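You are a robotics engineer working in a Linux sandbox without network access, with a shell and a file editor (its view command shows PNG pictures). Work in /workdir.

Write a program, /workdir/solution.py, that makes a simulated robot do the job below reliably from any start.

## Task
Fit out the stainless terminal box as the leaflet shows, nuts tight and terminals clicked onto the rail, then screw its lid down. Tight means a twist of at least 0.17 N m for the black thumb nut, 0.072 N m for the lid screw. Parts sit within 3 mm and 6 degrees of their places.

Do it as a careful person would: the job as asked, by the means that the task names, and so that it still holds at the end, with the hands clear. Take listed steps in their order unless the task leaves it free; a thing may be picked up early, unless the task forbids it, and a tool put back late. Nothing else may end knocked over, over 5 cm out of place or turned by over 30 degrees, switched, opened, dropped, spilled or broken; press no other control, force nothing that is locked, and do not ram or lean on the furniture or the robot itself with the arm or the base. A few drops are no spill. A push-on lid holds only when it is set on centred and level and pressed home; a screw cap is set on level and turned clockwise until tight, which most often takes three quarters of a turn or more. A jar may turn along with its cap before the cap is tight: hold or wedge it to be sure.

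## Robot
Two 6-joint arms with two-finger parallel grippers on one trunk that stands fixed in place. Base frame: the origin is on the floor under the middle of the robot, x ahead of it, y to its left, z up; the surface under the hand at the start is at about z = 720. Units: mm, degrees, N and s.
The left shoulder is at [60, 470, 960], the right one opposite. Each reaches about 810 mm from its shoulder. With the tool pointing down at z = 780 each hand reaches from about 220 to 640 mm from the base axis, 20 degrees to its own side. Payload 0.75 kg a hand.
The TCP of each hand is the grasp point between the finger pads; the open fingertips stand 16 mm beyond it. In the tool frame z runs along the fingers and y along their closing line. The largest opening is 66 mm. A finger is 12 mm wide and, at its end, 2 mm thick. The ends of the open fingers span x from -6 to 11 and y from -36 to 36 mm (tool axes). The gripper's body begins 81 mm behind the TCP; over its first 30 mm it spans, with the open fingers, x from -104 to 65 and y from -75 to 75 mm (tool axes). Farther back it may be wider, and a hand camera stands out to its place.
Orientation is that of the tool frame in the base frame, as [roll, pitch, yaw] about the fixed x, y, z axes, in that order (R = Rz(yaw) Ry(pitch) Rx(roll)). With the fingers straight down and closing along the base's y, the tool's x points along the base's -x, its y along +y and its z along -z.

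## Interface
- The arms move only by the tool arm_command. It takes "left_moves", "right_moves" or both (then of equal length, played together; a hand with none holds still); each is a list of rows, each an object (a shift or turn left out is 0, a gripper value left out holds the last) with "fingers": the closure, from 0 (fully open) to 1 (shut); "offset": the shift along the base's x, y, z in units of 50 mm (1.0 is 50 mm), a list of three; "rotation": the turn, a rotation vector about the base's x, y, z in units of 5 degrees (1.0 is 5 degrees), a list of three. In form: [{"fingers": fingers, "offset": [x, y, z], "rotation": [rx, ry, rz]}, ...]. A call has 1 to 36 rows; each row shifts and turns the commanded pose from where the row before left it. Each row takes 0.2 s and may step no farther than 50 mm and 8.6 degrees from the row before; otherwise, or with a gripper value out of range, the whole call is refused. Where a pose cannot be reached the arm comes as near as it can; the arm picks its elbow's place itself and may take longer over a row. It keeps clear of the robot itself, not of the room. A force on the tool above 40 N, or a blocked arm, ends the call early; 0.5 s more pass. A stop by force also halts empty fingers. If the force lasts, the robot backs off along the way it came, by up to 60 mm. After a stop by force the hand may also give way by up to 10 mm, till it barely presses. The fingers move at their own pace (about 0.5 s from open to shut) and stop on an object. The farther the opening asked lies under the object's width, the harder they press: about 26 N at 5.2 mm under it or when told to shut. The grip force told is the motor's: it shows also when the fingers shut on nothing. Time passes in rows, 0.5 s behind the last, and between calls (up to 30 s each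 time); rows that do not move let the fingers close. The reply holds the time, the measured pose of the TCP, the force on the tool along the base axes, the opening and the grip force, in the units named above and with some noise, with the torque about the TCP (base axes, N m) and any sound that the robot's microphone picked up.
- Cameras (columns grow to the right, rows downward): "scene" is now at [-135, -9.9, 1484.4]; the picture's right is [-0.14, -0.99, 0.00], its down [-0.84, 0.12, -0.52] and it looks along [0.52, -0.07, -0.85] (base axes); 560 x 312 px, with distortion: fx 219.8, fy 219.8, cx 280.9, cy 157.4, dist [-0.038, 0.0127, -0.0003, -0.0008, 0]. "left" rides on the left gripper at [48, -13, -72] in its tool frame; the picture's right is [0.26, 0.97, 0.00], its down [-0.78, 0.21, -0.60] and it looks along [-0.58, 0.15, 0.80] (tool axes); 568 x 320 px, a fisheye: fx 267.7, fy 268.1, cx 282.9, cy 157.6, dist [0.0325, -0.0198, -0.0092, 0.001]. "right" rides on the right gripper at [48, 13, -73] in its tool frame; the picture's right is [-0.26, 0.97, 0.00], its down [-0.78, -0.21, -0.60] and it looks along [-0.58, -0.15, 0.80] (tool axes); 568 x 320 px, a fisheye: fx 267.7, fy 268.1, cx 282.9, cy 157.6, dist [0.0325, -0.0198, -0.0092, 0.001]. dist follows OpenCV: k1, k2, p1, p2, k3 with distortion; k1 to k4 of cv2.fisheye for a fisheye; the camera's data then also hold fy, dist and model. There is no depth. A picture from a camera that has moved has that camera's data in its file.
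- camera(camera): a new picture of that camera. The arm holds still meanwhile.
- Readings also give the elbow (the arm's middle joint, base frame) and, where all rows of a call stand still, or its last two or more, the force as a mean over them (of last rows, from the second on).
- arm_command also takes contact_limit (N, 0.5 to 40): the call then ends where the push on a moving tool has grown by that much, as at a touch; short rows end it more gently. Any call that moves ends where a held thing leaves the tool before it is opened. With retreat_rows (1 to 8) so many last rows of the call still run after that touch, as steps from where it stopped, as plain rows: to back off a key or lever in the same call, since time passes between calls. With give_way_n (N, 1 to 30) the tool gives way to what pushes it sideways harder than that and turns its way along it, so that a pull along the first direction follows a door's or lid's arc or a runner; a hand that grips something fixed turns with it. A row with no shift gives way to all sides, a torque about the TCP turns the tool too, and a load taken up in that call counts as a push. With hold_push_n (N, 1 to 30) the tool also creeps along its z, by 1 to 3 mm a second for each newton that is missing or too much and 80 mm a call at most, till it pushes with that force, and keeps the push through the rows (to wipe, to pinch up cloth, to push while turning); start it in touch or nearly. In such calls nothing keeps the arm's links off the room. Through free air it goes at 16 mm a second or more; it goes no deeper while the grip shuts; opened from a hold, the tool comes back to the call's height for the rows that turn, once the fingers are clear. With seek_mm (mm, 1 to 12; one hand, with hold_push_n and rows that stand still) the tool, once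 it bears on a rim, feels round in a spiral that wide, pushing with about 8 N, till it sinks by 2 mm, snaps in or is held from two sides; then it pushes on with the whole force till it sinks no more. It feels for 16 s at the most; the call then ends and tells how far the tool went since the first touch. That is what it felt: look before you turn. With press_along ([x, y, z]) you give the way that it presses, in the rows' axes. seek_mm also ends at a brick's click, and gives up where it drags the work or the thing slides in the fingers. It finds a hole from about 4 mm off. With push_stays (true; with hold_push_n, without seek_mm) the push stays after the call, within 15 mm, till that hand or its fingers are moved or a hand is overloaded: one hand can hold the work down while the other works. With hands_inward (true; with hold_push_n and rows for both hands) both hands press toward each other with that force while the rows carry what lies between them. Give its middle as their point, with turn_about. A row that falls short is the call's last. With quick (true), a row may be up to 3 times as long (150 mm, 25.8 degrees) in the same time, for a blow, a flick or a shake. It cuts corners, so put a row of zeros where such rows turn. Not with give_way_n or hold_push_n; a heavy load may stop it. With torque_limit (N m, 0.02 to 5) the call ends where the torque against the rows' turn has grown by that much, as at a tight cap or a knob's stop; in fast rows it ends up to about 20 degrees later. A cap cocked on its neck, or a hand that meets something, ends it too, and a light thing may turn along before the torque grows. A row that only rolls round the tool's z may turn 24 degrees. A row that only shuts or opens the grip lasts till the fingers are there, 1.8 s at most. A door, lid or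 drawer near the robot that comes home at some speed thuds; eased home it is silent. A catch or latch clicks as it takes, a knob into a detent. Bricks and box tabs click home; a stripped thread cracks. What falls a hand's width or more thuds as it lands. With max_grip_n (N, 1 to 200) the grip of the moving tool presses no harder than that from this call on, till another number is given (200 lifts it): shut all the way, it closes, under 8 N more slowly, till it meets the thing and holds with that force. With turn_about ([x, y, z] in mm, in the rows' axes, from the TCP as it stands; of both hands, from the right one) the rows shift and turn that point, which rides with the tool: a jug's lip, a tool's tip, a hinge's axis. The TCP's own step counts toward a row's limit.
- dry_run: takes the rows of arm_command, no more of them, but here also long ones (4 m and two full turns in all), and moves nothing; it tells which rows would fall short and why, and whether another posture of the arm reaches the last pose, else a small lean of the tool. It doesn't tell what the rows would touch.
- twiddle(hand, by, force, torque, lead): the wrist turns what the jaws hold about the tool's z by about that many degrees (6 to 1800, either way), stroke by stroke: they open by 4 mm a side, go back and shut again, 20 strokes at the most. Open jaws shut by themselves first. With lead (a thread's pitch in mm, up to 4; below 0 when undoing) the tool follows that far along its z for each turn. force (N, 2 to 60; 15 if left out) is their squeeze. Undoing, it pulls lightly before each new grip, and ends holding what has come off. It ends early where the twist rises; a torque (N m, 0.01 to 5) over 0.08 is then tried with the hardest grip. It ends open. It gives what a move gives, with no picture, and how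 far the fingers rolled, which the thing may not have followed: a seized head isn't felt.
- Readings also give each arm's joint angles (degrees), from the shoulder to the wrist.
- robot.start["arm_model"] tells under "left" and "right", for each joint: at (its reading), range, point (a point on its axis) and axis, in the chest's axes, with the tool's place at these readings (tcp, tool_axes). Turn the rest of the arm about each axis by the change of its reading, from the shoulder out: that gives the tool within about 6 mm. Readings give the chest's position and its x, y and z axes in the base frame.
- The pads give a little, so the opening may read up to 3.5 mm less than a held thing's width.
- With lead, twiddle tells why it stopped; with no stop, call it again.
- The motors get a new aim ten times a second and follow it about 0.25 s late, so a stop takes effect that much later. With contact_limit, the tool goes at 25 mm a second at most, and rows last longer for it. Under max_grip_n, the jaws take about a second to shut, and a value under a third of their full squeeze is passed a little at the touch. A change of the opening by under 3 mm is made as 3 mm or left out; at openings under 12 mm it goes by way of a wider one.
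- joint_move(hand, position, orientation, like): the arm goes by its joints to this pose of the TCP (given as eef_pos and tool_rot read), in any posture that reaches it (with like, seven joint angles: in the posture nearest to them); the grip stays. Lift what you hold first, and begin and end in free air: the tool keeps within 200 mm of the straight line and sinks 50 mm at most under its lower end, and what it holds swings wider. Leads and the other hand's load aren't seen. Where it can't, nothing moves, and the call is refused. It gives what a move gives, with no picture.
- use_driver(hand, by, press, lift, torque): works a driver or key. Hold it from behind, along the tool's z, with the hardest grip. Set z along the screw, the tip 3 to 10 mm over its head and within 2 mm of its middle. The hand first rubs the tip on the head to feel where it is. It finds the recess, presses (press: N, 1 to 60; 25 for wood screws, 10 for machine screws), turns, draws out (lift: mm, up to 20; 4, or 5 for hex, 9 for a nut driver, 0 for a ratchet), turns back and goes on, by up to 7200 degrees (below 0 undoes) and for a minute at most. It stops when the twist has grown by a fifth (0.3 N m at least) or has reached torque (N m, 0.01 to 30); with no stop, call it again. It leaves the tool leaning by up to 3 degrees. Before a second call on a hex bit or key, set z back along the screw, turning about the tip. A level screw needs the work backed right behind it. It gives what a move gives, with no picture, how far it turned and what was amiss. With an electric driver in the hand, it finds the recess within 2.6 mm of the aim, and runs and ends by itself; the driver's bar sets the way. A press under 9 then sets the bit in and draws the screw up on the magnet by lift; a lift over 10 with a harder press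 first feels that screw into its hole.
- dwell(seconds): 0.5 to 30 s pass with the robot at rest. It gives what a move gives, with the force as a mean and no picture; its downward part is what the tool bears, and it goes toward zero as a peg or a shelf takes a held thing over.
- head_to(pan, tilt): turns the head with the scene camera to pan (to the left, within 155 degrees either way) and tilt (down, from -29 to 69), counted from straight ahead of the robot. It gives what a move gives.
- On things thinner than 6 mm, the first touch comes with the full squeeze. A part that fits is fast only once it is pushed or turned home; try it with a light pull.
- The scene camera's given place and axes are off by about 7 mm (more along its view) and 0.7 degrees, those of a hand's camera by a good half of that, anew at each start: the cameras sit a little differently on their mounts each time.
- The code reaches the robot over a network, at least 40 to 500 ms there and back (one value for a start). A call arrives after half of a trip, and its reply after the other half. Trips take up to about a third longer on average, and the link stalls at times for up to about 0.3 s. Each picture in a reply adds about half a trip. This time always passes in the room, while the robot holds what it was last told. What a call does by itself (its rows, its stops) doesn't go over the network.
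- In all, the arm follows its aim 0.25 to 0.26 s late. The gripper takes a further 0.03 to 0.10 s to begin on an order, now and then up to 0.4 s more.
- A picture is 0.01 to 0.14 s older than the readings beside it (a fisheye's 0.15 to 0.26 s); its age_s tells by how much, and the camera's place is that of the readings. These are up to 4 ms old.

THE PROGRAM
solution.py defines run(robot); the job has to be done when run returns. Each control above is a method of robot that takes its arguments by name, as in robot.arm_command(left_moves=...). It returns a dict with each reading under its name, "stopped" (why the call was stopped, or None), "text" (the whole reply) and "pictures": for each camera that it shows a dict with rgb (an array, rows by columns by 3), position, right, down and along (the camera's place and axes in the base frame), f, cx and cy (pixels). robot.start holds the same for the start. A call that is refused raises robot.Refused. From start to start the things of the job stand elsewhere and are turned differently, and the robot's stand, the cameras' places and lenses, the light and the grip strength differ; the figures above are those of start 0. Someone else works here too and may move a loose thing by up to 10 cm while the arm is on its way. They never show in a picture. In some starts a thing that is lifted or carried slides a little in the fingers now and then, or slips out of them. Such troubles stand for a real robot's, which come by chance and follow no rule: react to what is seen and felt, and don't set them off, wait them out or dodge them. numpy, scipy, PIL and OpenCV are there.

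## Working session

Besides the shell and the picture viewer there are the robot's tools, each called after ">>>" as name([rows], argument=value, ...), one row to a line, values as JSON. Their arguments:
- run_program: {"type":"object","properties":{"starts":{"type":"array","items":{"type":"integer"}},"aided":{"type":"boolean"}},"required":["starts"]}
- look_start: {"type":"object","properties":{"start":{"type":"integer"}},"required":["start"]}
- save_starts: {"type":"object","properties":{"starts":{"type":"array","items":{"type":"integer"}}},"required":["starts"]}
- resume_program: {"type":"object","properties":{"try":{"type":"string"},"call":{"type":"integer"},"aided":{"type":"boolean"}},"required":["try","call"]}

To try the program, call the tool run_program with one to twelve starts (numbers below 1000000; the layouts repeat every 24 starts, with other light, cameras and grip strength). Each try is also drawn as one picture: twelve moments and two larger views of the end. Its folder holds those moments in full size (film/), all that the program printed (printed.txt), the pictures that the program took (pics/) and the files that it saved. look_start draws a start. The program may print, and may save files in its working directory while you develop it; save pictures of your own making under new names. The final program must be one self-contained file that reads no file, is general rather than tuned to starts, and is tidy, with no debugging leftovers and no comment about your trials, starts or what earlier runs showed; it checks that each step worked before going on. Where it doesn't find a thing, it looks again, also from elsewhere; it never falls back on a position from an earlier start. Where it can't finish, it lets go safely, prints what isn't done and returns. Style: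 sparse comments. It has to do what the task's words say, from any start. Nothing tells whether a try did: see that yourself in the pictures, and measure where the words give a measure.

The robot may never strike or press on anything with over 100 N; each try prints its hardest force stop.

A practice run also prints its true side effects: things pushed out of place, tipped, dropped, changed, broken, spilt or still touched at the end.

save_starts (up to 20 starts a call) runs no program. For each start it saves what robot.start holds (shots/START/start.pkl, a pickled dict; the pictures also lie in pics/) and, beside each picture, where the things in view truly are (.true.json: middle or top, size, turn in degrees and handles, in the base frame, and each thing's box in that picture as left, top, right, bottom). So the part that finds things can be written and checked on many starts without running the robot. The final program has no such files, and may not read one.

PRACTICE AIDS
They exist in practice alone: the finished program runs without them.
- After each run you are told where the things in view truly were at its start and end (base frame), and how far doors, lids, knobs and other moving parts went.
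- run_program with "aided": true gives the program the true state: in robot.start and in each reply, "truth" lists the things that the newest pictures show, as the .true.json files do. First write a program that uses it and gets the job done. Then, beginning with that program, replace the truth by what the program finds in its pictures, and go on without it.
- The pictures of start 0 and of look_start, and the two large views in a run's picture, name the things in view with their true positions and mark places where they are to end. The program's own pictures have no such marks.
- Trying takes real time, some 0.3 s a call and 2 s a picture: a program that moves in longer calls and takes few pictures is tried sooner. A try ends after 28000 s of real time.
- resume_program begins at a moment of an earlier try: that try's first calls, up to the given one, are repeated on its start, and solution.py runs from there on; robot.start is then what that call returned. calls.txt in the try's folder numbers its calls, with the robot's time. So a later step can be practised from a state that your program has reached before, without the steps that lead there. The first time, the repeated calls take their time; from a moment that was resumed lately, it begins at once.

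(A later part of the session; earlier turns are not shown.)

```bash
cd /workdir && cat src/f_see.py
```

```text
# ---------------------------------------------------------------- pictures

CHROMA = {"plain": (0.39, 0.0), "green": (-0.35, -0.6), "blue": (-0.1, 0.53), "red": (1.4, -0.07), "orange": (1.03, -0.9)}


def smooth(image, sigma):
    return cv2.GaussianBlur(image.astype(np.float32), (0, 0), sigma)


def grow(mask, radius):
    return cv2.dilate(mask.astype(np.uint8), cv2.getStructuringElement(cv2.MORPH_ELLIPSE, (2 * radius + 1,) * 2)) > 0


class View:
    """A picture with the frame of its camera; screens are the (model, frame) pairs of the robot in it."""

    def __init__(self, picture, eye, screens=()):
        self.rgb, self.eye, self.screens = np.asarray(picture["rgb"]), eye, list(screens)
        self.f = np.array([picture["f"], picture.get("fy", picture["f"])])
        self.c = np.array([picture["cx"], picture["cy"]])
        self.fisheye = picture.get("model") == "fisheye"
        k = np.asarray(picture.get("dist", np.zeros(5)), float)
        self.bend = np.r_[(k[:4] if self.fisheye else k[[0, 1, 4]])[::-1], 1]
        self.size = np.array(self.rgb.shape[1::-1])
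        self.image = smooth(self.rgb, 0.6)
        self.noise = 1.5 * np.median(np.linalg.norm(np.diff(self.image[::4], axis=1), axis=2))

    def pixels(self, Q):
        """Where points of the camera's frame fall."""
        r = np.hypot(Q[..., 0], Q[..., 1]) + 1e-9
        t = np.minimum(np.arctan2(r, Q[..., 2]), 1.25 if self.fisheye else 1.05)
        t = t if self.fisheye else np.tan(t)
        return Q[..., :2] * (t * np.polyval(self.bend, t * t) / r)[..., None] * self.f + self.c

    def project(self, W):
        return self.pixels(apply(inv(self.eye.pose()), W))

    def rays(self, U):
        x = (U - self.c) / self.f
        t = d = np.linalg.norm(x, axis=-1, keepdims=True) + 1e-9
        for _ in range(5):
            t = d / np.polyval(self.bend, t * t)
        t = t if self.fisheye else np.arctan(t)
        return np.concatenate([np.sin(t) * x / d, np.cos(t)], -1) @ self.eye.pose()[:3, :3].T

    def on_level(self, U, z):
        eye, rays = self.eye.pose()[:3, 3], self.rays(U)
        return eye + rays * (z - eye[2]) / np.minimum(rays[..., 2:], -0.05)

    def inside(self, U, margin=3):
        ok = ((U > margin) & (U < self.size - 1 - margin)).all(-1)
        return ok & (np.linalg.norm((U - self.c) / self.f, axis=-1) < 1.02) if self.fisheye else ok

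    def distance(self, point):
        return np.linalg.norm(point - self.eye.pose()[:3, 3])

    def faces(self, thing):
        Q = apply(inv(self.eye.pose()), thing.middle())
        reach = thing.model.radius / np.linalg.norm(Q)
        return reach > 0.7 or (Q[2] > 0 and self.inside(self.pixels(Q), -1.2 * reach * self.f[0]) if reach < 0.2
                               else self.inside(self.project(apply(thing.pose(), thing.model.corners))).any())

    def silhouette(self, model, T, corner=(0, 0), size=None, zoom=1):
        mask = np.zeros((self.size if size is None else size)[::-1] * zoom, np.uint8)
        M = inv(self.eye.pose()) @ T
        for solid in model.solids:
            Q = apply(M, solid.points)
            if model.radius > 40:
                Q = ((Q[:, None] + Q) / 2).reshape(-1, 3)
            Q = Q[Q[:, 2] > 0]
            if len(Q) > 2:
                U = (self.pixels(Q) - corner + 0.5) * zoom - 0.5
                cv2.fillConvexPoly(mask, cv2.convexHull(np.round(U * 16).astype(np.int32)), 255, cv2.LINE_8, 4)
        return cv2.resize(mask, None, fx=1 / zoom, fy=1 / zoom, interpolation=cv2.INTER_AREA).astype(np.float32) / 255

    @cached_property
    def grid(self):
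        return np.stack(np.meshgrid(*map(np.arange, self.size)), -1).astype(np.float32)

    @cached_property
    def blind(self):
        return grow(sum((self.silhouette(m, f.pose()) for m, f in self.screens), ~self.inside(self.grid, 0)) > 0, 3)

    @cached_property
    def tones(self):
        """Log red/green, blue/green and brightness against the mat nearby, and the mat itself."""
        log = np.log(self.image + 4)
        tones = np.dstack([log[..., 0] - log[..., 1], log[..., 2] - log[..., 1], log[..., 1]])
        mat = (np.abs(tones[..., 0] + 0.44) < 0.24) & (np.abs(tones[..., 1] - 0.03) < 0.24) & (self.image[..., 1] > 45)
        mat = ~grow(~mat, 2)
        usual = np.median(tones[mat], axis=0) if mat.sum() > 200 else np.array([-0.41, 0.01, 4.9])
        small = cv2.resize(np.dstack([(tones - usual) * mat[..., None], mat]).astype(np.float32), None, fx=0.25, fy=0.25, interpolation=cv2.INTER_AREA)
        near = cv2.resize(smooth(small, 7), tuple(self.size))
        return (tones - usual - near[..., :3] / (near[..., 3:] + 0.02)).astype(np.float32), mat

    def evidence(self, colour):
        """How much each pixel looks like a part of this colour, from 0 to 1."""
        u, v, light = np.moveaxis(self.tones[0], 2, 0)
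        a, b = CHROMA.get(colour, CHROMA["plain"])
        share, off = (u * a + v * b) / (a * a + b * b), np.abs(u * b - v * a) / np.hypot(a, b)
        found = np.clip(2.5 * share - (0.45 if colour == "steel" else 0.75), 0, 1) * (share < 2) * np.clip(2 - off / (0.11 + 0.14 * np.hypot(a, b)), 0, 1)
        return np.maximum(found, (light < -1.2) & (colour not in CHROMA)).astype(np.float32)

    @cached_property
    def edge_maps(self):
        """For eight directions of the normal: how clearly an edge runs through each pixel."""
        gx, gy = (cv2.Sobel(self.image, -1, *d) / 8 for d in ((1, 0), (0, 1)))
        xx, xy, yy = (gx * gx).sum(2), (gx * gy).sum(2), (gy * gy).sum(2)
        across = [np.sqrt(np.abs(xx * np.cos(a) ** 2 + xy * np.sin(2 * a) + yy * np.sin(a) ** 2)) for a in np.arange(8) * np.pi / 8]
        return np.array([np.maximum(across[i] - across[i - 4], 0) / (across[i] + 5 + self.noise) for i in range(8)], np.float32)

    def nearest_edges(self, U, normals, window):
        """Offset and strength of the likeliest edge along each normal."""
        s = np.arange(-np.ceil(window.max()) - 1, np.ceil(window.max()) + 1.1, 0.5)
        X = U[:, None] + s[:, None] * normals[:, None]
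        along = normals[:, None, ::-1] * (1, -1)
        profile = sum(cv2.remap(self.image, (X + k * along).astype(np.float32), None, cv2.INTER_CUBIC, borderMode=cv2.BORDER_REPLICATE)
                      for k in (-0.8, 0, 0.8)) / 3
        slope = np.linalg.norm(profile[:, 2:] - profile[:, :-2], axis=2)
        left, mid, right, s = slope[:, :-2], slope[:, 1:-1], slope[:, 2:], s[2:-2]
        score = np.minimum(mid, 20 + 0.1 * mid) * (mid >= left) * (mid > right) * np.exp(-(s / window[:, None]) ** 2) * (np.abs(s) <= window[:, None])
        at = np.arange(len(U)), score.argmax(1)
        fine = 0.25 * (left[at] - right[at]) / np.minimum(left[at] - 2 * mid[at] + right[at], -1e-6)
        return s[at[1]] + np.clip(fine, -0.3, 0.3), mid[at] * (score[at] > 0)


# ---------------------------------------------------------------- fitting a part's edges

def edge_points(view, model, T, screens, most=500):
    """Points of the model's edges that the camera sees, with their directions and outward senses."""
    eye = view.eye.pose()[:3, 3]
    I = inv(T)
    own = apply(I, eye)
    limb, axis = model.limbs(own)
    P, D = np.r_[model.P, limb], np.r_[model.T, axis]
    slack = np.r_[np.full(len(model.P), 0.25), np.full(len(limb), 3.0)]
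    U, normals = view_normals(view, T, P, D)
    sight = P - own
    reach = np.linalg.norm(sight, axis=1)
    k = np.flatnonzero(view.inside(U) & (np.abs((sight * D).sum(1)) < 0.96 * reach))
    k = k[model.entry(own, sight[k]) > 1 - slack[k] / reach[k]]
    k = k[np.unique(np.c_[U[k] // 2, np.arctan2(*normals[k].T) % np.pi * 2 // 1], axis=0, return_index=True)[1]]
    k = k[::len(k) // (2 * most) + 1]
    sides = [view.rays(U[k] + s * normals[k]) for s in (0.5, -0.5, 2.5, -2.5)]
    clear = np.ones(len(k), bool)
    for other, frame in screens:
        J = inv(frame.pose())
        for rays in sides[2:]:
            clear &= other.entry(apply(J, eye), rays @ J[:3, :3].T) > reach[k] - 1.5
    ahead, behind = (np.isfinite(model.entry(own, rays @ I[:3, :3].T)) for rays in sides[:2])
    outward = behind.astype(float) - ahead
    return P[k][clear], D[k][clear], outward[clear]


def view_normals(view, T, P, D):
    M = inv(view.eye.pose()) @ T
    U = view.pixels(apply(M, P))
    return U, unit(view.pixels(apply(M, P + 0.1 * D)) - U)[:, ::-1] * (-1, 1)


def pixel_jacobian(view, T, P):
    """Pixels per nudge of the part, for each point: n x 2 x 6."""
    W = apply(T, P)
    moved = view.project(W + 0.01 * np.eye(4, 3)[:, None])
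    G = np.moveaxis(moved[:3] - moved[3], 0, 2) / 0.01
    return np.concatenate([G, np.radians(np.cross((W - T[:3, 3])[:, None], G))], 2)


def rough_fits(view, T, P, D, doubt, budget=12000, keep=3):
    """The nudges, out of a grid over the doubt, that best lay the points on edges."""
    P, D = P[::len(P) // 110 + 1], D[::len(P) // 110 + 1]
    root = np.linalg.cholesky(doubt + 1e-9 * np.eye(6))
    _, size, modes = np.linalg.svd(pixel_jacobian(view, T, P).reshape(-1, 6) @ root / np.sqrt(len(P)), full_matrices=False)
    step = next(s for s in 1.5 * 1.15 ** np.arange(60) if np.prod(2 * (3.2 * size // s) + 1) < budget)
    counts = (3.2 * size // step).astype(int)
    grid = np.stack(np.meshgrid(*[np.arange(-n, n + 1) for n in counts], indexing="ij"), -1).reshape(-1, 6)
    weird = ((grid * step / size) ** 2).sum(1)
    grid, weird = grid[weird < 14], weird[weird < 14]
    nudges = (grid * step / size) @ modes @ root.T
    I = inv(view.eye.pose())
    R = I[:3, :3] @ Rotation.from_rotvec(nudges[:, 3:], degrees=True).as_matrix() @ T[:3, :3]
    U = view.pixels((P @ np.swapaxes(R, 1, 2) + apply(I, T[:3, 3] + nudges[:, :3])[:, None]).astype(np.float32))
    U = np.clip(U.round().astype(np.int32), 0, view.size - 1)
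    normals = view_normals(view, T, P, D)[1]
    facing = np.round(np.arctan2(normals[:, 1], normals[:, 0]) * 8 / np.pi).astype(int) % 8
    maps = view.edge_maps
    if step > 2.2:
        maps = np.array([cv2.dilate(m, np.ones((2 * int(step / 2.2) + 1,) * 2, np.uint8)) for m in maps])
    score = maps[facing, U[..., 1], U[..., 0]].mean(1) - 0.004 * weird
    found = []
    for _ in range(keep):
        best = score.argmax()
        if np.isfinite(score[best]):
            found.append(nudges[best])
            score[np.abs(grid - grid[best]).max(1) < 2] = -np.inf
    return found, step


class Fit:
    """A pose of a model laid on the edges of a picture, starting from T nudged by d."""

    def __init__(self, view, T, points, doubt, d=np.zeros(6), first=3.0):
        P, D, outward = points
        prior = np.zeros((7, 7))
        prior[:6, :6], prior[6, 6] = np.linalg.inv(doubt + 1e-6 * np.eye(6)), 1 / 0.2 ** 2
        x = np.r_[d, 0.0]
        for window in [w for w in (7.0, 4.5, 3.0, 2.0) if w < first * 1.3] + [1.5, 1.5]:
            now = nudge(T, x[:6])
            U, normals = view_normals(view, now, P, D)
            offset, strength = view.nearest_edges(U, normals, np.full(len(P), window))
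            J = np.c_[np.einsum("ni,nij->nj", normals, pixel_jacobian(view, now, P)), outward]
            seen = offset + J[:, :6] @ x[:6]
            trust = np.clip((strength - 1 - view.noise) / 16, 0, 1)
            for _ in range(3):
                miss = seen - J @ x
                weight = trust / (1 + (miss / (0.25 * window)) ** 2) / (0.35 * window) ** 2
                information, pull = J.T @ (J * weight[:, None]), J.T @ (weight * seen)
                x = np.linalg.solve(information + prior, pull)
        good = np.clip(3 * trust, 0, 1) * (np.abs(seen - J @ x) < 0.7)
        self.quality = np.average(good, weights=0.4 + np.abs(outward))
        self.d, self.pose, self.oddness = x[:6], nudge(T, x[:6]), x @ prior @ x
        share = information[:6, 6] / (information[6, 6] + prior[6, 6])
        self.information = information[:6, :6] - np.outer(share, information[6, :6]) + 1e-6 * np.eye(6)
        self.z = np.linalg.solve(self.information, pull[:6] - share * pull[6])


def track(view, frame, model, screens, least=0.5, search=True, budget=12000, keep=3):
    """Corrects the belief by the model's edges; None where too little of it is in sight."""
    T, H = frame.pose(), frame.against(view.eye)
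    doubt = H @ frame.belief.P @ H.T
    points = edge_points(view, model, T, screens)
    if len(points[0]) < 16:
        return None
    J = pixel_jacobian(view, T, points[0])
    blur = np.sqrt(np.einsum("nij,jk,nik->", J, doubt, J) / len(J))
    if blur < 1.0 or not search:
        fits = [Fit(view, T, points, doubt, first=min(3.0, 1.2 + 2 * blur))]
    else:
        nudges, step = rough_fits(view, T, *points[:2], doubt, budget, keep)
        fits = []
        for d in nudges:
            points = edge_points(view, model, nudge(T, d), screens) if blur > 2.5 else points
            if len(points[0]) >= 16:
                fits.append(Fit(view, T, points, doubt, d, step))
    fit = max(fits, key=lambda f: f.quality - 0.004 * f.oddness, default=None)
    if fit is None or fit.quality < least or fit.oddness > 30:
        return False
    sight = apply(T, model.middle) - view.eye.pose()[:3, 3]
    far = np.linalg.norm(sight)
    noise = spread(0.05 + 0.0007 * far, 0.05 + 0.06 * far / model.radius)
    noise[:3, :3] += 0.003 ** 2 * np.outer(sight, sight)
    frame.belief.observe(H, np.linalg.solve(np.eye(6) + fit.information @ noise, fit.information), fit.z)
    return True


# ---------------------------------------------------------------- finding a part by its colour and outline

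class Patch:
    """The evidence for one colour round a place in a picture."""

    def __init__(self, view, evidence, hidden, centre, half):
        self.view, self.size, self.corner = view, np.array([2 * half + 1] * 2), np.round(centre).astype(int) - half
        move = np.array([[1, 0, -self.corner[0]], [0, 1, -self.corner[1]]], np.float32)
        self.open = cv2.warpAffine((~hidden).astype(np.float32), move, tuple(self.size))
        self.evidence = cv2.warpAffine(evidence, move, tuple(self.size)) * self.open

    def match(self, model, T, slide=0):
        """How well the silhouette fits, at the best of small shifts, and that shift."""
        shape = self.view.silhouette(model, T, self.corner + slide, self.size - 2 * slide, 3 if self.size[0] < 90 else 1)
        area = shape.sum() + 1e-6
        rim = grow(shape > 0.3, int(2 + np.sqrt(area) / 9)) - shape
        if slide:
            hit, spill, seen = (cv2.matchTemplate(a, b, cv2.TM_CCORR) for a, b in ((self.evidence, shape), (self.evidence, rim), (self.open, shape)))
        else:
            hit, spill, seen = (np.atleast_2d((a * b).sum()) for a, b in ((self.evidence, shape), (self.evidence, rim), (self.open, shape)))
        score = hit / (np.maximum(seen, 0.75 * area) + np.maximum(spill, 0) + 0.1 * (area - seen))
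        at = np.unravel_index(score.argmax(), score.shape)
        return score[at], np.array(at[::-1]) - slide


def recognise(view, kind, evidence, hidden, centre, area, level=TABLE):
    """Score and pose of the resting part that best explains the blob at a pixel."""
    model = kind.model
    span = model.radius * view.f[0] / view.distance(view.on_level(centre, level + model.middle[2])) * (1.15 if view.fisheye else 1.4)
    slide = int(3 + 0.35 * span)
    patch = Patch(view, evidence, hidden, centre, int(1.15 * span) + slide + 3)
    tried = []
    for n, rest in enumerate(kind.rests):
        z = level + apply(rest, model.middle)[2]
        place = view.on_level(centre, z)
        upright = abs(rest[2, 2]) > 0.99
        yaws = np.arange(0, 360 / len(kind.twins) if upright else 360, 12)[:1 if upright and kind.twins is ANY_TURN else None]
        for yaw in yaws:
            T = shift(place[0], place[1], level) @ spin(z=yaw) @ rest
            if yaw == 0 and area < 0.3 * view.silhouette(model, T, patch.corner, patch.size).sum():
                break
            score, moved = patch.match(model, T, slide)
            tried.append((score - 0.04 * min(n, 1), shift(*view.on_level(centre + moved, z) - place) @ T))
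            if yaw == 60 and max(t[0] for t in tried[-6:]) < 0.35 and kind.model.radius < 40:
                break
    best = (0.0, None)
    for score, T in sorted(tried, key=lambda t: -t[0])[:4]:
        points = edge_points(view, model, T, view.screens)
        if score > 0.45 and len(points[0]) >= 12:
            fit = Fit(view, T, points, spread(4, 4, 0.3, 0.3, 0.3, 8))
            better = patch.match(model, fit.pose)[0]
            total = (0.75 * max(better, score - 0.03) + 0.25 * fit.quality) - 0.03 * (abs(abs(T[2, 2]) - abs(kind.rests[0][2, 2])) > 0.5)
            best = max(best, (total, fit.pose if better > score - 0.08 else T), key=lambda b: b[0])
    return best


def blobs(evidence, hidden, least):
    """Middle and area of each patch of evidence, the largest first."""
    mask = cv2.morphologyEx(((evidence > 0.5) & ~hidden).astype(np.uint8), cv2.MORPH_CLOSE, np.ones((3, 3), np.uint8))
    _, labels, stats, middles = cv2.connectedComponentsWithStats(mask)
    order = [i for i in np.argsort(-stats[:, 4]) if i and stats[i, 4] >= least]
    return [(middles[i], labels == i) for i in order[:25]]
```

```bash
cd /workdir && cat src/g_scene.py src/h_plan.py
```

```text
# ---------------------------------------------------------------- the bench and all that is on it

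class Bench:
    """What is known of the work: keeps the things' poses up with the pictures."""

    def __init__(self, robot):
        self.robot, self.belief = robot, Belief()
        self.world = Frame(self.belief)
        self.arms = [Arm(robot, self.belief, self.world, side) for side in ("right", "left")]

        def make(kind, colour, count=1):
            return [Thing(self.belief, kind, colour) for _ in range(count)]

        (self.box,), (self.leaflet,) = make(BOX, "steel"), make(LEAFLET, "pale")
        (self.plate,), (self.rail,), (self.lid,) = make(PLATE, "orange"), make(RAIL, "steel"), make(LID, "steel")
        (self.strip,), (self.stand,) = make(STRIP, "pale"), make(STAND, "pale")
        self.terminals = [Thing(self.belief, TERMINAL, colour) for colour in ROW]
        self.nuts, self.entries, self.screws = make(NUT, "black", 2), make(ENTRY, "black", 2), make(SCREW, "steel", 6)
        self.fixtures = [self.box, self.leaflet, self.stand, self.strip]
        self.parts = [self.plate, self.lid, self.rail] + self.terminals + self.entries + self.nuts + self.screws
        self.things = self.fixtures + self.parts

    def known(self):
        return [t for t in self.things if t.parent is not None]

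    def screens(self, view, thing):
        return view.screens + [(t.model, t) for t in self.known() if t is not thing and view.faces(t)]

    def look(self, arm, first=(), find=False, strict=False):
        """Takes a picture with a hand's camera; tells for each thing in sight whether it was where expected."""
        view = View(arm.picture(), arm.camera, [(finger_model(round(arm.width, 1)), arm.tool)])
        view.q, view.arm = arm.q, arm
        return self.study(view, first, find, strict)

    def study(self, view, first=(), find=False, strict=False):
        self.view = view
        fingers, tool = view.screens[0]
        if view.arm.held is None and view.arm.width > 25:
            track(view, tool, fingers, [], 0.6)
        if strict:
            return {t: track(view, t, t.model, self.screens(view, t), 0.6, budget=60000, keep=8) for t in first}
        things = [t for t in self.known() if t is not self.leaflet and view.faces(t) and view.distance(t.middle()) < 420 + t.model.radius]
        seen = {}
        for thing in sorted(things, key=lambda t: (first.index(t) if t in first else len(first), view.distance(t.middle()) / t.model.radius))[:None if find else 8]:
            seen[thing] = self.follow(view, thing)
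        if find:
            self.discover(view)
        return seen

    def follow(self, view, thing):
        loose = thing.parent is self.world and thing in self.parts
        screens = self.screens(view, thing)
        if loose:
            thing.loosen(spread(0.1, 0.1, 0, 0, 0, 3 / thing.model.radius))
        elif thing in (self.strip, self.stand):
            thing.loosen(spread(0.7, 0.7, 0.2, 0, 0, 0.3))
        found = track(view, thing, thing.model, screens, 0.42 if thing.colour == "steel" else 0.55)
        if loose:
            score = self.likeness(view, thing)
            if score is not None and score < (0.45 if found else 0.6):
                thing.forget()
                return False
            if found:
                self.inspect(view, thing)
        return found

    def hidden(self, view, but=None):
        masks = [view.silhouette(t.model, t.pose()) for t in self.known() if t is not but and view.faces(t)]
        return view.blind | grow(sum(masks, np.zeros(view.blind.shape)) > 0, 2)

    def likeness(self, view, thing):
        """How well the thing's colour fills its silhouette; None where much of it is hidden."""
        shape = view.silhouette(thing.model, thing.pose()) > 0.5
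        shown = shape & ~view.blind
        for other in self.known():
            if other is not thing and view.faces(other) and view.distance(other.middle()) < view.distance(thing.middle()) + other.model.radius:
                shown &= view.silhouette(other.model, other.pose()) == 0
        if shown.sum() < max(25, 0.6 * shape.sum()) or not view.inside(view.project(thing.middle())):
            return None
        return view.evidence(thing.colour)[shown].mean() + (0.2 if thing.colour == "steel" else 0)

    def shade(self, view, model, T):
        shape = ~grow(view.silhouette(model, T) < 0.5, 1) & ~view.blind
        return np.percentile(view.tones[0][..., 2][shape], 65) if shape.any() else 0.0

    def inspect(self, view, thing):
        """Gathers what the outline does not tell: grey or white, and which end is which."""
        if thing.colour in ("grey", "white"):
            thing.shades.append(self.shade(view, thing.model, thing.pose()))
        if thing.kind.spot:
            point, channel = thing.kind.spot
            U = view.project(apply(thing.pose(), [point, apply(spin(z=180), point)]))
            if view.inside(U).all() and not view.blind[tuple(U.round().astype(int).T[::-1])].any():
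                here, there = (cv2.getRectSubPix(view.tones[0][..., channel].copy(), (3, 3), tuple(u)).min() for u in U)
                thing.votes += (there - here) * 300 / view.distance(thing.middle())
                if thing.votes < 0:
                    thing.local, thing.votes = thing.local @ spin(z=180), -thing.votes

    def on_mat(self, view):
        mask = np.zeros(view.blind.shape, np.uint8)
        if view.tones[1].any():
            cv2.fillConvexPoly(mask, cv2.convexHull(cv2.findNonZero(view.tones[1].astype(np.uint8))), 1)
        return mask > 0

    def discover(self, view, among=None, reach=520):
        """Looks for the things whose place is unknown."""
        hidden, mat = self.hidden(view), self.on_mat(view)
        for colour in ("orange", "green", "blue", "red", "steel"):
            evidence = {c: view.evidence(c) for c in ((colour, "black") if colour == "steel" else (colour,))}
            for _ in range(2):
                found = False
                for centre, blob in blobs(evidence[colour] * mat, hidden, 14):
                    missing = {(t.kind, t.colour): t for t in reversed(among or self.parts) if t.parent is None
                               and (t.colour == colour or colour == "steel" and t.colour in ("grey", "white", "black"))}
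                    if missing and view.distance(view.on_level(centre, TABLE)) < reach and (blob & ~hidden).sum() > 0.6 * blob.sum():
                        thing = self.name_blob(view, missing, evidence, hidden, centre, blob)
                        if thing:
                            found, hidden = True, self.hidden(view)
                if not found:
                    break

    def name_blob(self, view, missing, evidence, hidden, centre, blob):
        light = np.percentile(view.tones[0][..., 2][blob], 60)
        scale = view.f[0] / view.distance(view.on_level(centre, TABLE))
        best = (0.0, None, None)
        for kind in dict.fromkeys(k for k, _ in missing):
            size = blob.sum() / (kind.model.radius * scale) ** 2
            dark = kind in (NUT, ENTRY)
            if size < 0.12 or size > 7 or (dark and light > -0.4) or (kind is TERMINAL and light < -0.55 and "steel" in evidence):
                continue
            seeds = [centre]
            if size > 2.6 and kind.model.radius < 40 or not blob[tuple(centre.round().astype(int)[::-1])]:
                seeds.append(np.array(cv2.minMaxLoc(cv2.distanceTransform(blob.astype(np.uint8), cv2.DIST_L2, 3))[3], float))
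            proof = evidence["black" if "black" in evidence and kind in (NUT, ENTRY, TERMINAL) else next(iter(evidence))]
            for seed in seeds:
                score, T = recognise(view, kind, proof, hidden, seed, blob.sum())
                best = max(best, (score + (0.07 if kind is SCREW else 0), T, kind), key=lambda b: b[0])
        score, T, kind = best
        if score < 0.7:
            return None
        options = [t for (k, _), t in missing.items() if k is kind]
        white = kind is TERMINAL and self.shade(view, kind.model, T) > 0.5
        thing = max(options, key=lambda t: (t.colour == "white") == white)
        self.settle(view, thing, T)
        return thing

    def settle(self, view, thing, T):
        """Enters a thing that rests on the table about at T."""
        thing.reset(view.eye, inv(view.eye.pose()) @ T, spread(0, 0))
        thing.attach(self.world, spread(3, 3, 20, 5, 5, 5))
        thing.pin(thing.local, 1e3, 1e3, 0.15, 0.2, 0.2, 1e3)
        thing.shades = []
        if track(view, thing, thing.model, self.screens(view, thing), 0.4, search=False):
            self.inspect(view, thing)

    def overview(self, picture, widen=1.0):
        """Finds the large things in a picture from the head: the box, its neighbours, then the loose ones."""
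        view = View(picture, Frame(self.belief, self.world, camera_pose(picture), spread(5, 0.6)))
        blank = View({**picture, "rgb": cv2.morphologyEx(view.rgb, cv2.MORPH_CLOSE, np.ones((13, 13), np.uint8))}, view.eye)
        areas = [(self.box, (480, 0), -90, (55, 60, 3)), (self.leaflet, (220, 0), 0, (28, 45, 6)),
                 (self.strip, (80, -265), -90, (10, 10, 2)), (self.stand, (0, -385), 0, (10, 10, 2))]
        for thing, place, yaw, size in areas:
            if thing.parent is None and (thing is self.box or self.box.parent):
                x, y = np.add(place, 0 if thing is self.box else self.box.pose()[:2, 3])
                a, b, c = np.multiply(size, widen)
                thing.reset(self.world, shift(x, y, TABLE) @ spin(z=yaw), spread(a, b, 0.1, 0.05, 0.05, c))
                if not track(blank if thing is self.leaflet else view, thing, thing.model, self.screens(view, thing), 0.35, budget=40000):
                    thing.forget()
                elif thing in (self.strip, self.stand):
                    thing.loosen(spread(6, 6, 0, 0, 0, 2))
        self.discover(view, self.parts[:3], 2000)
        return view


# ---------------------------------------------------------------- room for the hand

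def lattice(x0, x1, y0, y1, z0, z1, step=22):
    """Points on the surface of a block."""
    lines = [np.linspace(a, b, int(np.ceil((b - a) / step)) + 1) for a, b in ((x0, x1), (y0, y1), (z0, z1))]
    P = np.stack(np.meshgrid(*lines), -1).reshape(-1, 3)
    return P[((P == (x0, y0, z0)) | (P == (x1, y1, z1))).any(1)]


def hand_points():
    """Points of the shut hand, how each moves as it opens, and its class: tip, finger or body."""
    (blade, _), (root, _) = finger_solids()
    rings = [(1 - f) * blade[:4] + f * blade[4:8] for f in (0, 0.1, 0.2, 0.32, 0.45, 0.6, 0.8, 1)]
    rings = [np.r_[r, (r[[0, 2]] + r[[1, 3]]) / 2] for r in rings]
    finger = np.concatenate(rings + [root[4:], (root[:4] + root[[4, 10, 11, 5]]) / 2])
    grade = (np.arange(len(finger)) >= 30).astype(int)
    body = np.concatenate([lattice(-28, 16, -75, 75, -98, -76), lattice(38, 66, -28, 28, -92, -62, 30),
                           lattice(-113, -65, -21, 21, -140, -95, 24), lattice(-62, 30, -30, 30, -190, -100, 46)])
    return (np.r_[finger, finger * (1, -1, 1), body], np.repeat([0.5, -0.5, 0], [len(finger), len(finger), len(body)]),
            np.r_[grade, grade, np.full(len(body), 2)])


def bench_top(box, step, margin):
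    """A grid of points on the bench, to which the box is bolted."""
    x, y = np.meshgrid(np.arange(BENCH[0] + margin, BENCH[1] - margin, step), np.arange(BENCH[2] + margin, BENCH[3] - margin, step))
    return apply(box, np.c_[x.ravel(), y.ravel(), 0 * x.ravel()])


class Terrain:
    """Heights of all that stands on the bench, widened by several margins."""

    CORNER, SIZE, RADII = np.array([-60, -850]), np.array([1000, 1600]), (2, 5, 10, 18, 30, 55)
    POINTS, SLIDE, CLASS = hand_points()
    STAND = [block(-60, 182, -600, 600, TABLE, 835)] + [cylinder(60, 470 * a, 95, TABLE, 1000) for a in SIGNS]
    # for tips, fingers and body: which widening, and how far above it
    TIGHT, ROOMY, WIDE = ((0, 1, 2), (-1, 1, 5)), ((1, 2, 3), (-1, 4, 14)), ((3, 3, 4), (18, 18, 22))

    def __init__(self, things, box):
        self.box = box.pose()
        shapes = [(apply(t.pose(), s.points), t.kind.margin) for t in things for s in t.model.solids]
        self.maps = np.zeros((len(self.RADII), *self.SIZE), np.uint8)
        for P, margin in sorted(shapes + [(s.points, 0) for s in self.STAND], key=lambda s: s[0][:, 2].max()):
            outline = cv2.convexHull((P[:, :2] - self.CORNER)[:, ::-1].round().astype(np.int32))
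            top = int(np.clip(P[:, 2].max() - TABLE + 0.5, 0, 255))
            for heights, radius in zip(self.maps, self.RADII):
                cv2.fillConvexPoly(heights, outline, top)
                cv2.polylines(heights, [outline], True, top, 2 * (radius + margin))

    def above(self, P, level):
        cell = np.clip((P[..., :2] - self.CORNER + 0.5).astype(np.int32), 0, self.SIZE - 1)
        return P[..., 2] - TABLE - self.maps[level, cell[..., 0], cell[..., 1]]

    def free(self, arm, q, opening, *margins):
        """For each set of margins, which postures leave the hand and forearm that much room."""
        T = arm.poses(q).astype(np.float32)
        P = self.POINTS.astype(np.float32) @ np.swapaxes(T[:, :3, :3], 1, 2) + T[:, None, :3, 3]
        P += (np.reshape(opening, (-1, 1)) * self.SLIDE).astype(np.float32)[..., None] * T[:, None, :3, 1]
        joints = chain(q + arm.joints.offset)[2]
        forearm = apply(arm.base.pose(), np.linspace(joints[:, 2], joints[:, 3], 8, axis=1))
        clear = (self.above(forearm, 5) > 45).all(1)
        return [clear & (self.above(P, np.take(levels, self.CLASS)) > np.take(heights, self.CLASS)).all(1) for levels, heights in margins]

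    def passable(self, arm, path, margins):
        path = np.asarray(path)
        if not np.isfinite(path).all() or not self.free(arm, path, max(arm.width, arm.opening), margins)[0].all():
            return False
        if arm.held is None or margins is not self.WIDE:
            return True
        T = arm.poses(path) @ arm.held.local
        P = np.r_[arm.held.model.corners, arm.held.model.P[::4]]
        return (self.above(P @ np.swapaxes(T[:, :3, :3], 1, 2) + T[:, None, :3, 3], 3) > 18).all()

    def rate(self, arm, tools, opening, lean_cost=0.7):
        """How awkward each tool pose is for the arm; inf where it cannot be taken."""
        shape, tools = tools.shape[:-2], tools.reshape(-1, 4, 4)
        cost = np.full(len(tools), np.inf)
        k = np.flatnonzero((np.abs(tools[:, 2, 1]) < 0.2) & (tools[:, 2, 2] < -0.5))
        q = arm.solve(tools[k])
        ok = within_range(q)
        k, q = k[ok], q[ok]
        tight, roomy = self.free(arm, q, np.broadcast_to(opening, shape).ravel()[k], self.TIGHT, self.ROOMY)
        lean = np.degrees(np.arcsin(tools[k, 2, 0])) / 30
        cost[k] = np.where(tight, 3.0 * ~roomy + strain(q) + lean_cost * lean ** 2 * np.where(lean < 0, 1.6, 1), np.inf)
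        return cost.reshape(shape)

    def spots(self, kind, count=9):
        """Free places on the table, spread out, where a part may be set down."""
        room = ndimage.distance_transform_edt(self.maps[0, ::5, ::5] == 0) * 5
        least = np.sort(np.ptp(kind.model.corners, axis=0))[1] / 2 + 14
        P = bench_top(self.box, 10, 50)[:, :2].astype(int)
        P = P[(P[:, 0] > 230) & (P[:, 0] < 620)]
        room = room[tuple(((P - self.CORNER) // 5).T)]
        worth = np.where(room > least, np.minimum(room - least, 50) - 0.12 * np.abs(P[:, 1]) - 0.1 * np.abs(P[:, 0] - 300), -np.inf)
        found = []
        while len(found) < count and np.isfinite(worth.max()):
            found.append(P[worth.argmax()])
            worth[np.linalg.norm(P - found[-1], axis=1) < 65] = -np.inf
        return found

    def stages(self, kind):
        """Poses in which the part could wait on the table."""
        rests = kind.rests[:2 if kind is TERMINAL else 1]
        poses = [shift(x, y, TABLE) @ spin(z=yaw) @ rest for x, y in self.spots(kind) for rest in rests
                 for yaw in range(0, 360, 15 if kind.mass > 0.05 else 30)]
        outline = np.r_[kind.model.corners, kind.model.P[::3]]
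        return np.array([T for T in poses if (self.above(apply(T, outline) * (1, 1, 0), 2) == -TABLE).all()]).reshape(-1, 4, 4)


def strain(q):
    """Grows as a posture nears the joints' limits, a straight elbow or a straight wrist."""
    return (np.maximum(JOINT_LOW + (10, 10, 16, 25, 14, 25) - q, 0) + np.maximum(q - JOINT_HIGH + (10, 6, 10, 25, 8, 25), 0)) @ (0.1, 0.2, 0.13, 0.08, 0.12, 0.08)


def eased(a, b, pace=1.0):
    """Joint path from a to b, one posture for each row."""
    T = forward(np.linspace(a, b, 5))
    length = sum(np.linalg.norm(gap(v, u).reshape(2, 3), axis=1) for u, v in zip(T, T[1:]))
    n = int((length / (40, 7)).max() / pace) + 2
    speed = np.minimum(np.minimum(np.arange(n), np.arange(n)[::-1]) * 0.6 + 0.4, 1)
    return a + np.outer(np.cumsum(speed) / speed.sum(), b - a)


def ladder(arm, q):
    """Postures that lift the hand from q, straight up as far as the arm's reach lets it."""
    rungs, T = [q], arm.poses(q)
    for height in (20, 45, 75, 110, 150, 200, 260):
        U = shift(z=height) @ T
        wrist = U[:3, 3] - HAND * U[:3, 2] - arm.base.pose()[:3, 3]
        U[:2, 3] -= unit(wrist[:2]) * max(0, np.hypot(*wrist[:2]) - np.sqrt(max(601 ** 2 - wrist[2] ** 2, 0)))
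        r = arm.solve(U)
        rungs.append(r if within_range(r, 4) and np.abs(r - rungs[-1]).max() < 35 else rungs[-1] - (0, 5, 0, 0, 0, 0))
    return rungs + [np.r_[q[0], arm.home[1:5], q[5]]]


def route(terrain, arm, goal):
    """A joint path that rises, crosses over everything with room to spare and comes down."""
    ends = [ladder(arm, q) for q in (arm.q, goal)]
    usable = []
    for rungs in ends:
        usable.append([])
        for i, q in enumerate(rungs):
            if i > 2 and not terrain.passable(arm, np.linspace(rungs[i - 1], q, 6)[1:], Terrain.TIGHT):
                break
            if terrain.passable(arm, [q], Terrain.WIDE):
                usable[-1].append(i)
    up, down = ends
    for i, j in sorted(((i, j) for i in usable[0] for j in usable[1]), key=lambda p: p[0] ** 1.5 + p[1] ** 1.5):
        across = eased(up[i], down[j], 0.7 if arm.load > 0.1 else 1)
        if terrain.passable(arm, np.r_[[up[i]], eased(up[i], down[j], 0.3)], Terrain.WIDE):
            return climb(up[:i + 1]) + list(across) + climb(down[j::-1])
    raise Trouble("no free way for the arm")


def climb(rungs):
    return [q for a, b in zip(rungs, rungs[1:]) for q in np.linspace(a, b, 3)[1:]]


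# ---------------------------------------------------------------- which hand takes a part, how, and where to

REGRASP = 5.0


class Move:
    """One carry: the arm, its grasp, the twin under which the part is taken, and where it goes."""

    def __init__(self, cost, arm, grasp, twin, place, final):
        self.cost, self.arm, self.grasp, self.twin, self.place, self.final = cost, arm, grasp, twin, place, final


def skew_grasps(terrain, arms, thing):
    """The handiest grasps from any side, good enough to bring a small part into the open."""
    T, corners = thing.pose(), thing.model.corners - thing.model.middle
    up = T[2, :3]
    found, height = [], np.ptp(corners @ up)
    for yaw in range(0, 180, 5):
        y = T[:3, :3].T @ turn((0, 0, yaw)) @ EY
        width, skew = 2 * np.abs(corners @ y).max(), np.degrees(np.arccos(min(1, np.abs(y).max())))
        for aside, level in ((0, -0.2), (0, 0.1), (-0.25, 0.1), (0.25, 0.1)) if width < 60 else ():
            point = thing.model.middle + level * height * up + aside * thing.model.radius * np.cross(y, up)
            found += grip(point, y, width, 8 + skew / 5 + 8 * abs(aside) + 5 * level, final=False, leans=range(-55, 60, 5), down=-up)
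    cost = rating(terrain, arms, T[None], found).reshape(len(arms), -1).min(0)
    return [found[i] for i in np.argsort(cost)[:60]]


def rating(terrain, arms, poses, grasps, lean_cost=0.7, spare=11):
    """Cost of holding a part in each pose (rows) with each arm and grasp (columns)."""
    tools, opening = np.array([g.tool for g in grasps]), np.array([min(g.opening, g.width + spare) for g in grasps])
    extra = np.array([g.cost / 2 for g in grasps])
    return np.concatenate([terrain.rate(a, poses[:, None] @ tools, opening, lean_cost) + extra for a in arms], 1).astype(np.float32)


def plan(terrain, arms, thing, goals, spare):
    """The first of the cheapest series of carries that brings a part to one of the goal poses."""
    kind, grasps, here = thing.kind, thing.kind.grasps, thing.pose()
    starts, ends = rating(terrain, arms, here @ np.array(kind.twins), grasps), rating(terrain, arms, np.array(goals), grasps, 2.5, spare)
    ends[:, np.tile([not g.final for g in grasps], len(arms))] = np.inf
    total, stages = starts.min(0) + ends, np.zeros((0, 4, 4))
    if not total.min() < REGRASP:
        stages = terrain.stages(kind)
        held = rating(terrain, arms, stages, grasps)
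        left = (held + ends.min(0)).min(1, initial=np.inf) + REGRASP
        for _ in range(2):
            left = np.minimum(left, (held + (held + left[:, None]).min(0, initial=np.inf)).min(1, initial=np.inf) + REGRASP)
        left += np.linalg.norm(stages[:, :2, 3] - here[:2, 3], axis=1) / 400
        total = np.r_[total, starts.min(0) + held + left[:, None]]
        if not np.isfinite(total.min()) and kind.model.radius < 40 and len(stages):
            grasps, spots = skew_grasps(terrain, arms, thing), terrain.spots(kind)
            stages = np.array([shift(*p) @ spin(z=yaw) @ shift(*-thing.middle()[:2]) @ here for p in spots for yaw in range(0, 360, 30)])
            starts, far = rating(terrain, arms, here[None], grasps), np.repeat(np.arange(len(spots)) / 3, 12)
            total = np.r_[np.full((len(goals), starts.size), np.inf), starts + rating(terrain, arms, stages, grasps) + far[:, None] + 4 * REGRASP]
    place, column = np.unravel_index(total.argmin(), total.shape)
    final = place < len(goals)
    return Move(total[place, column], arms[column // len(grasps)], grasps[column % len(grasps)], kind.twins[starts[:, column].argmin()],
                place if final else stages[place - len(goals)], final)
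```

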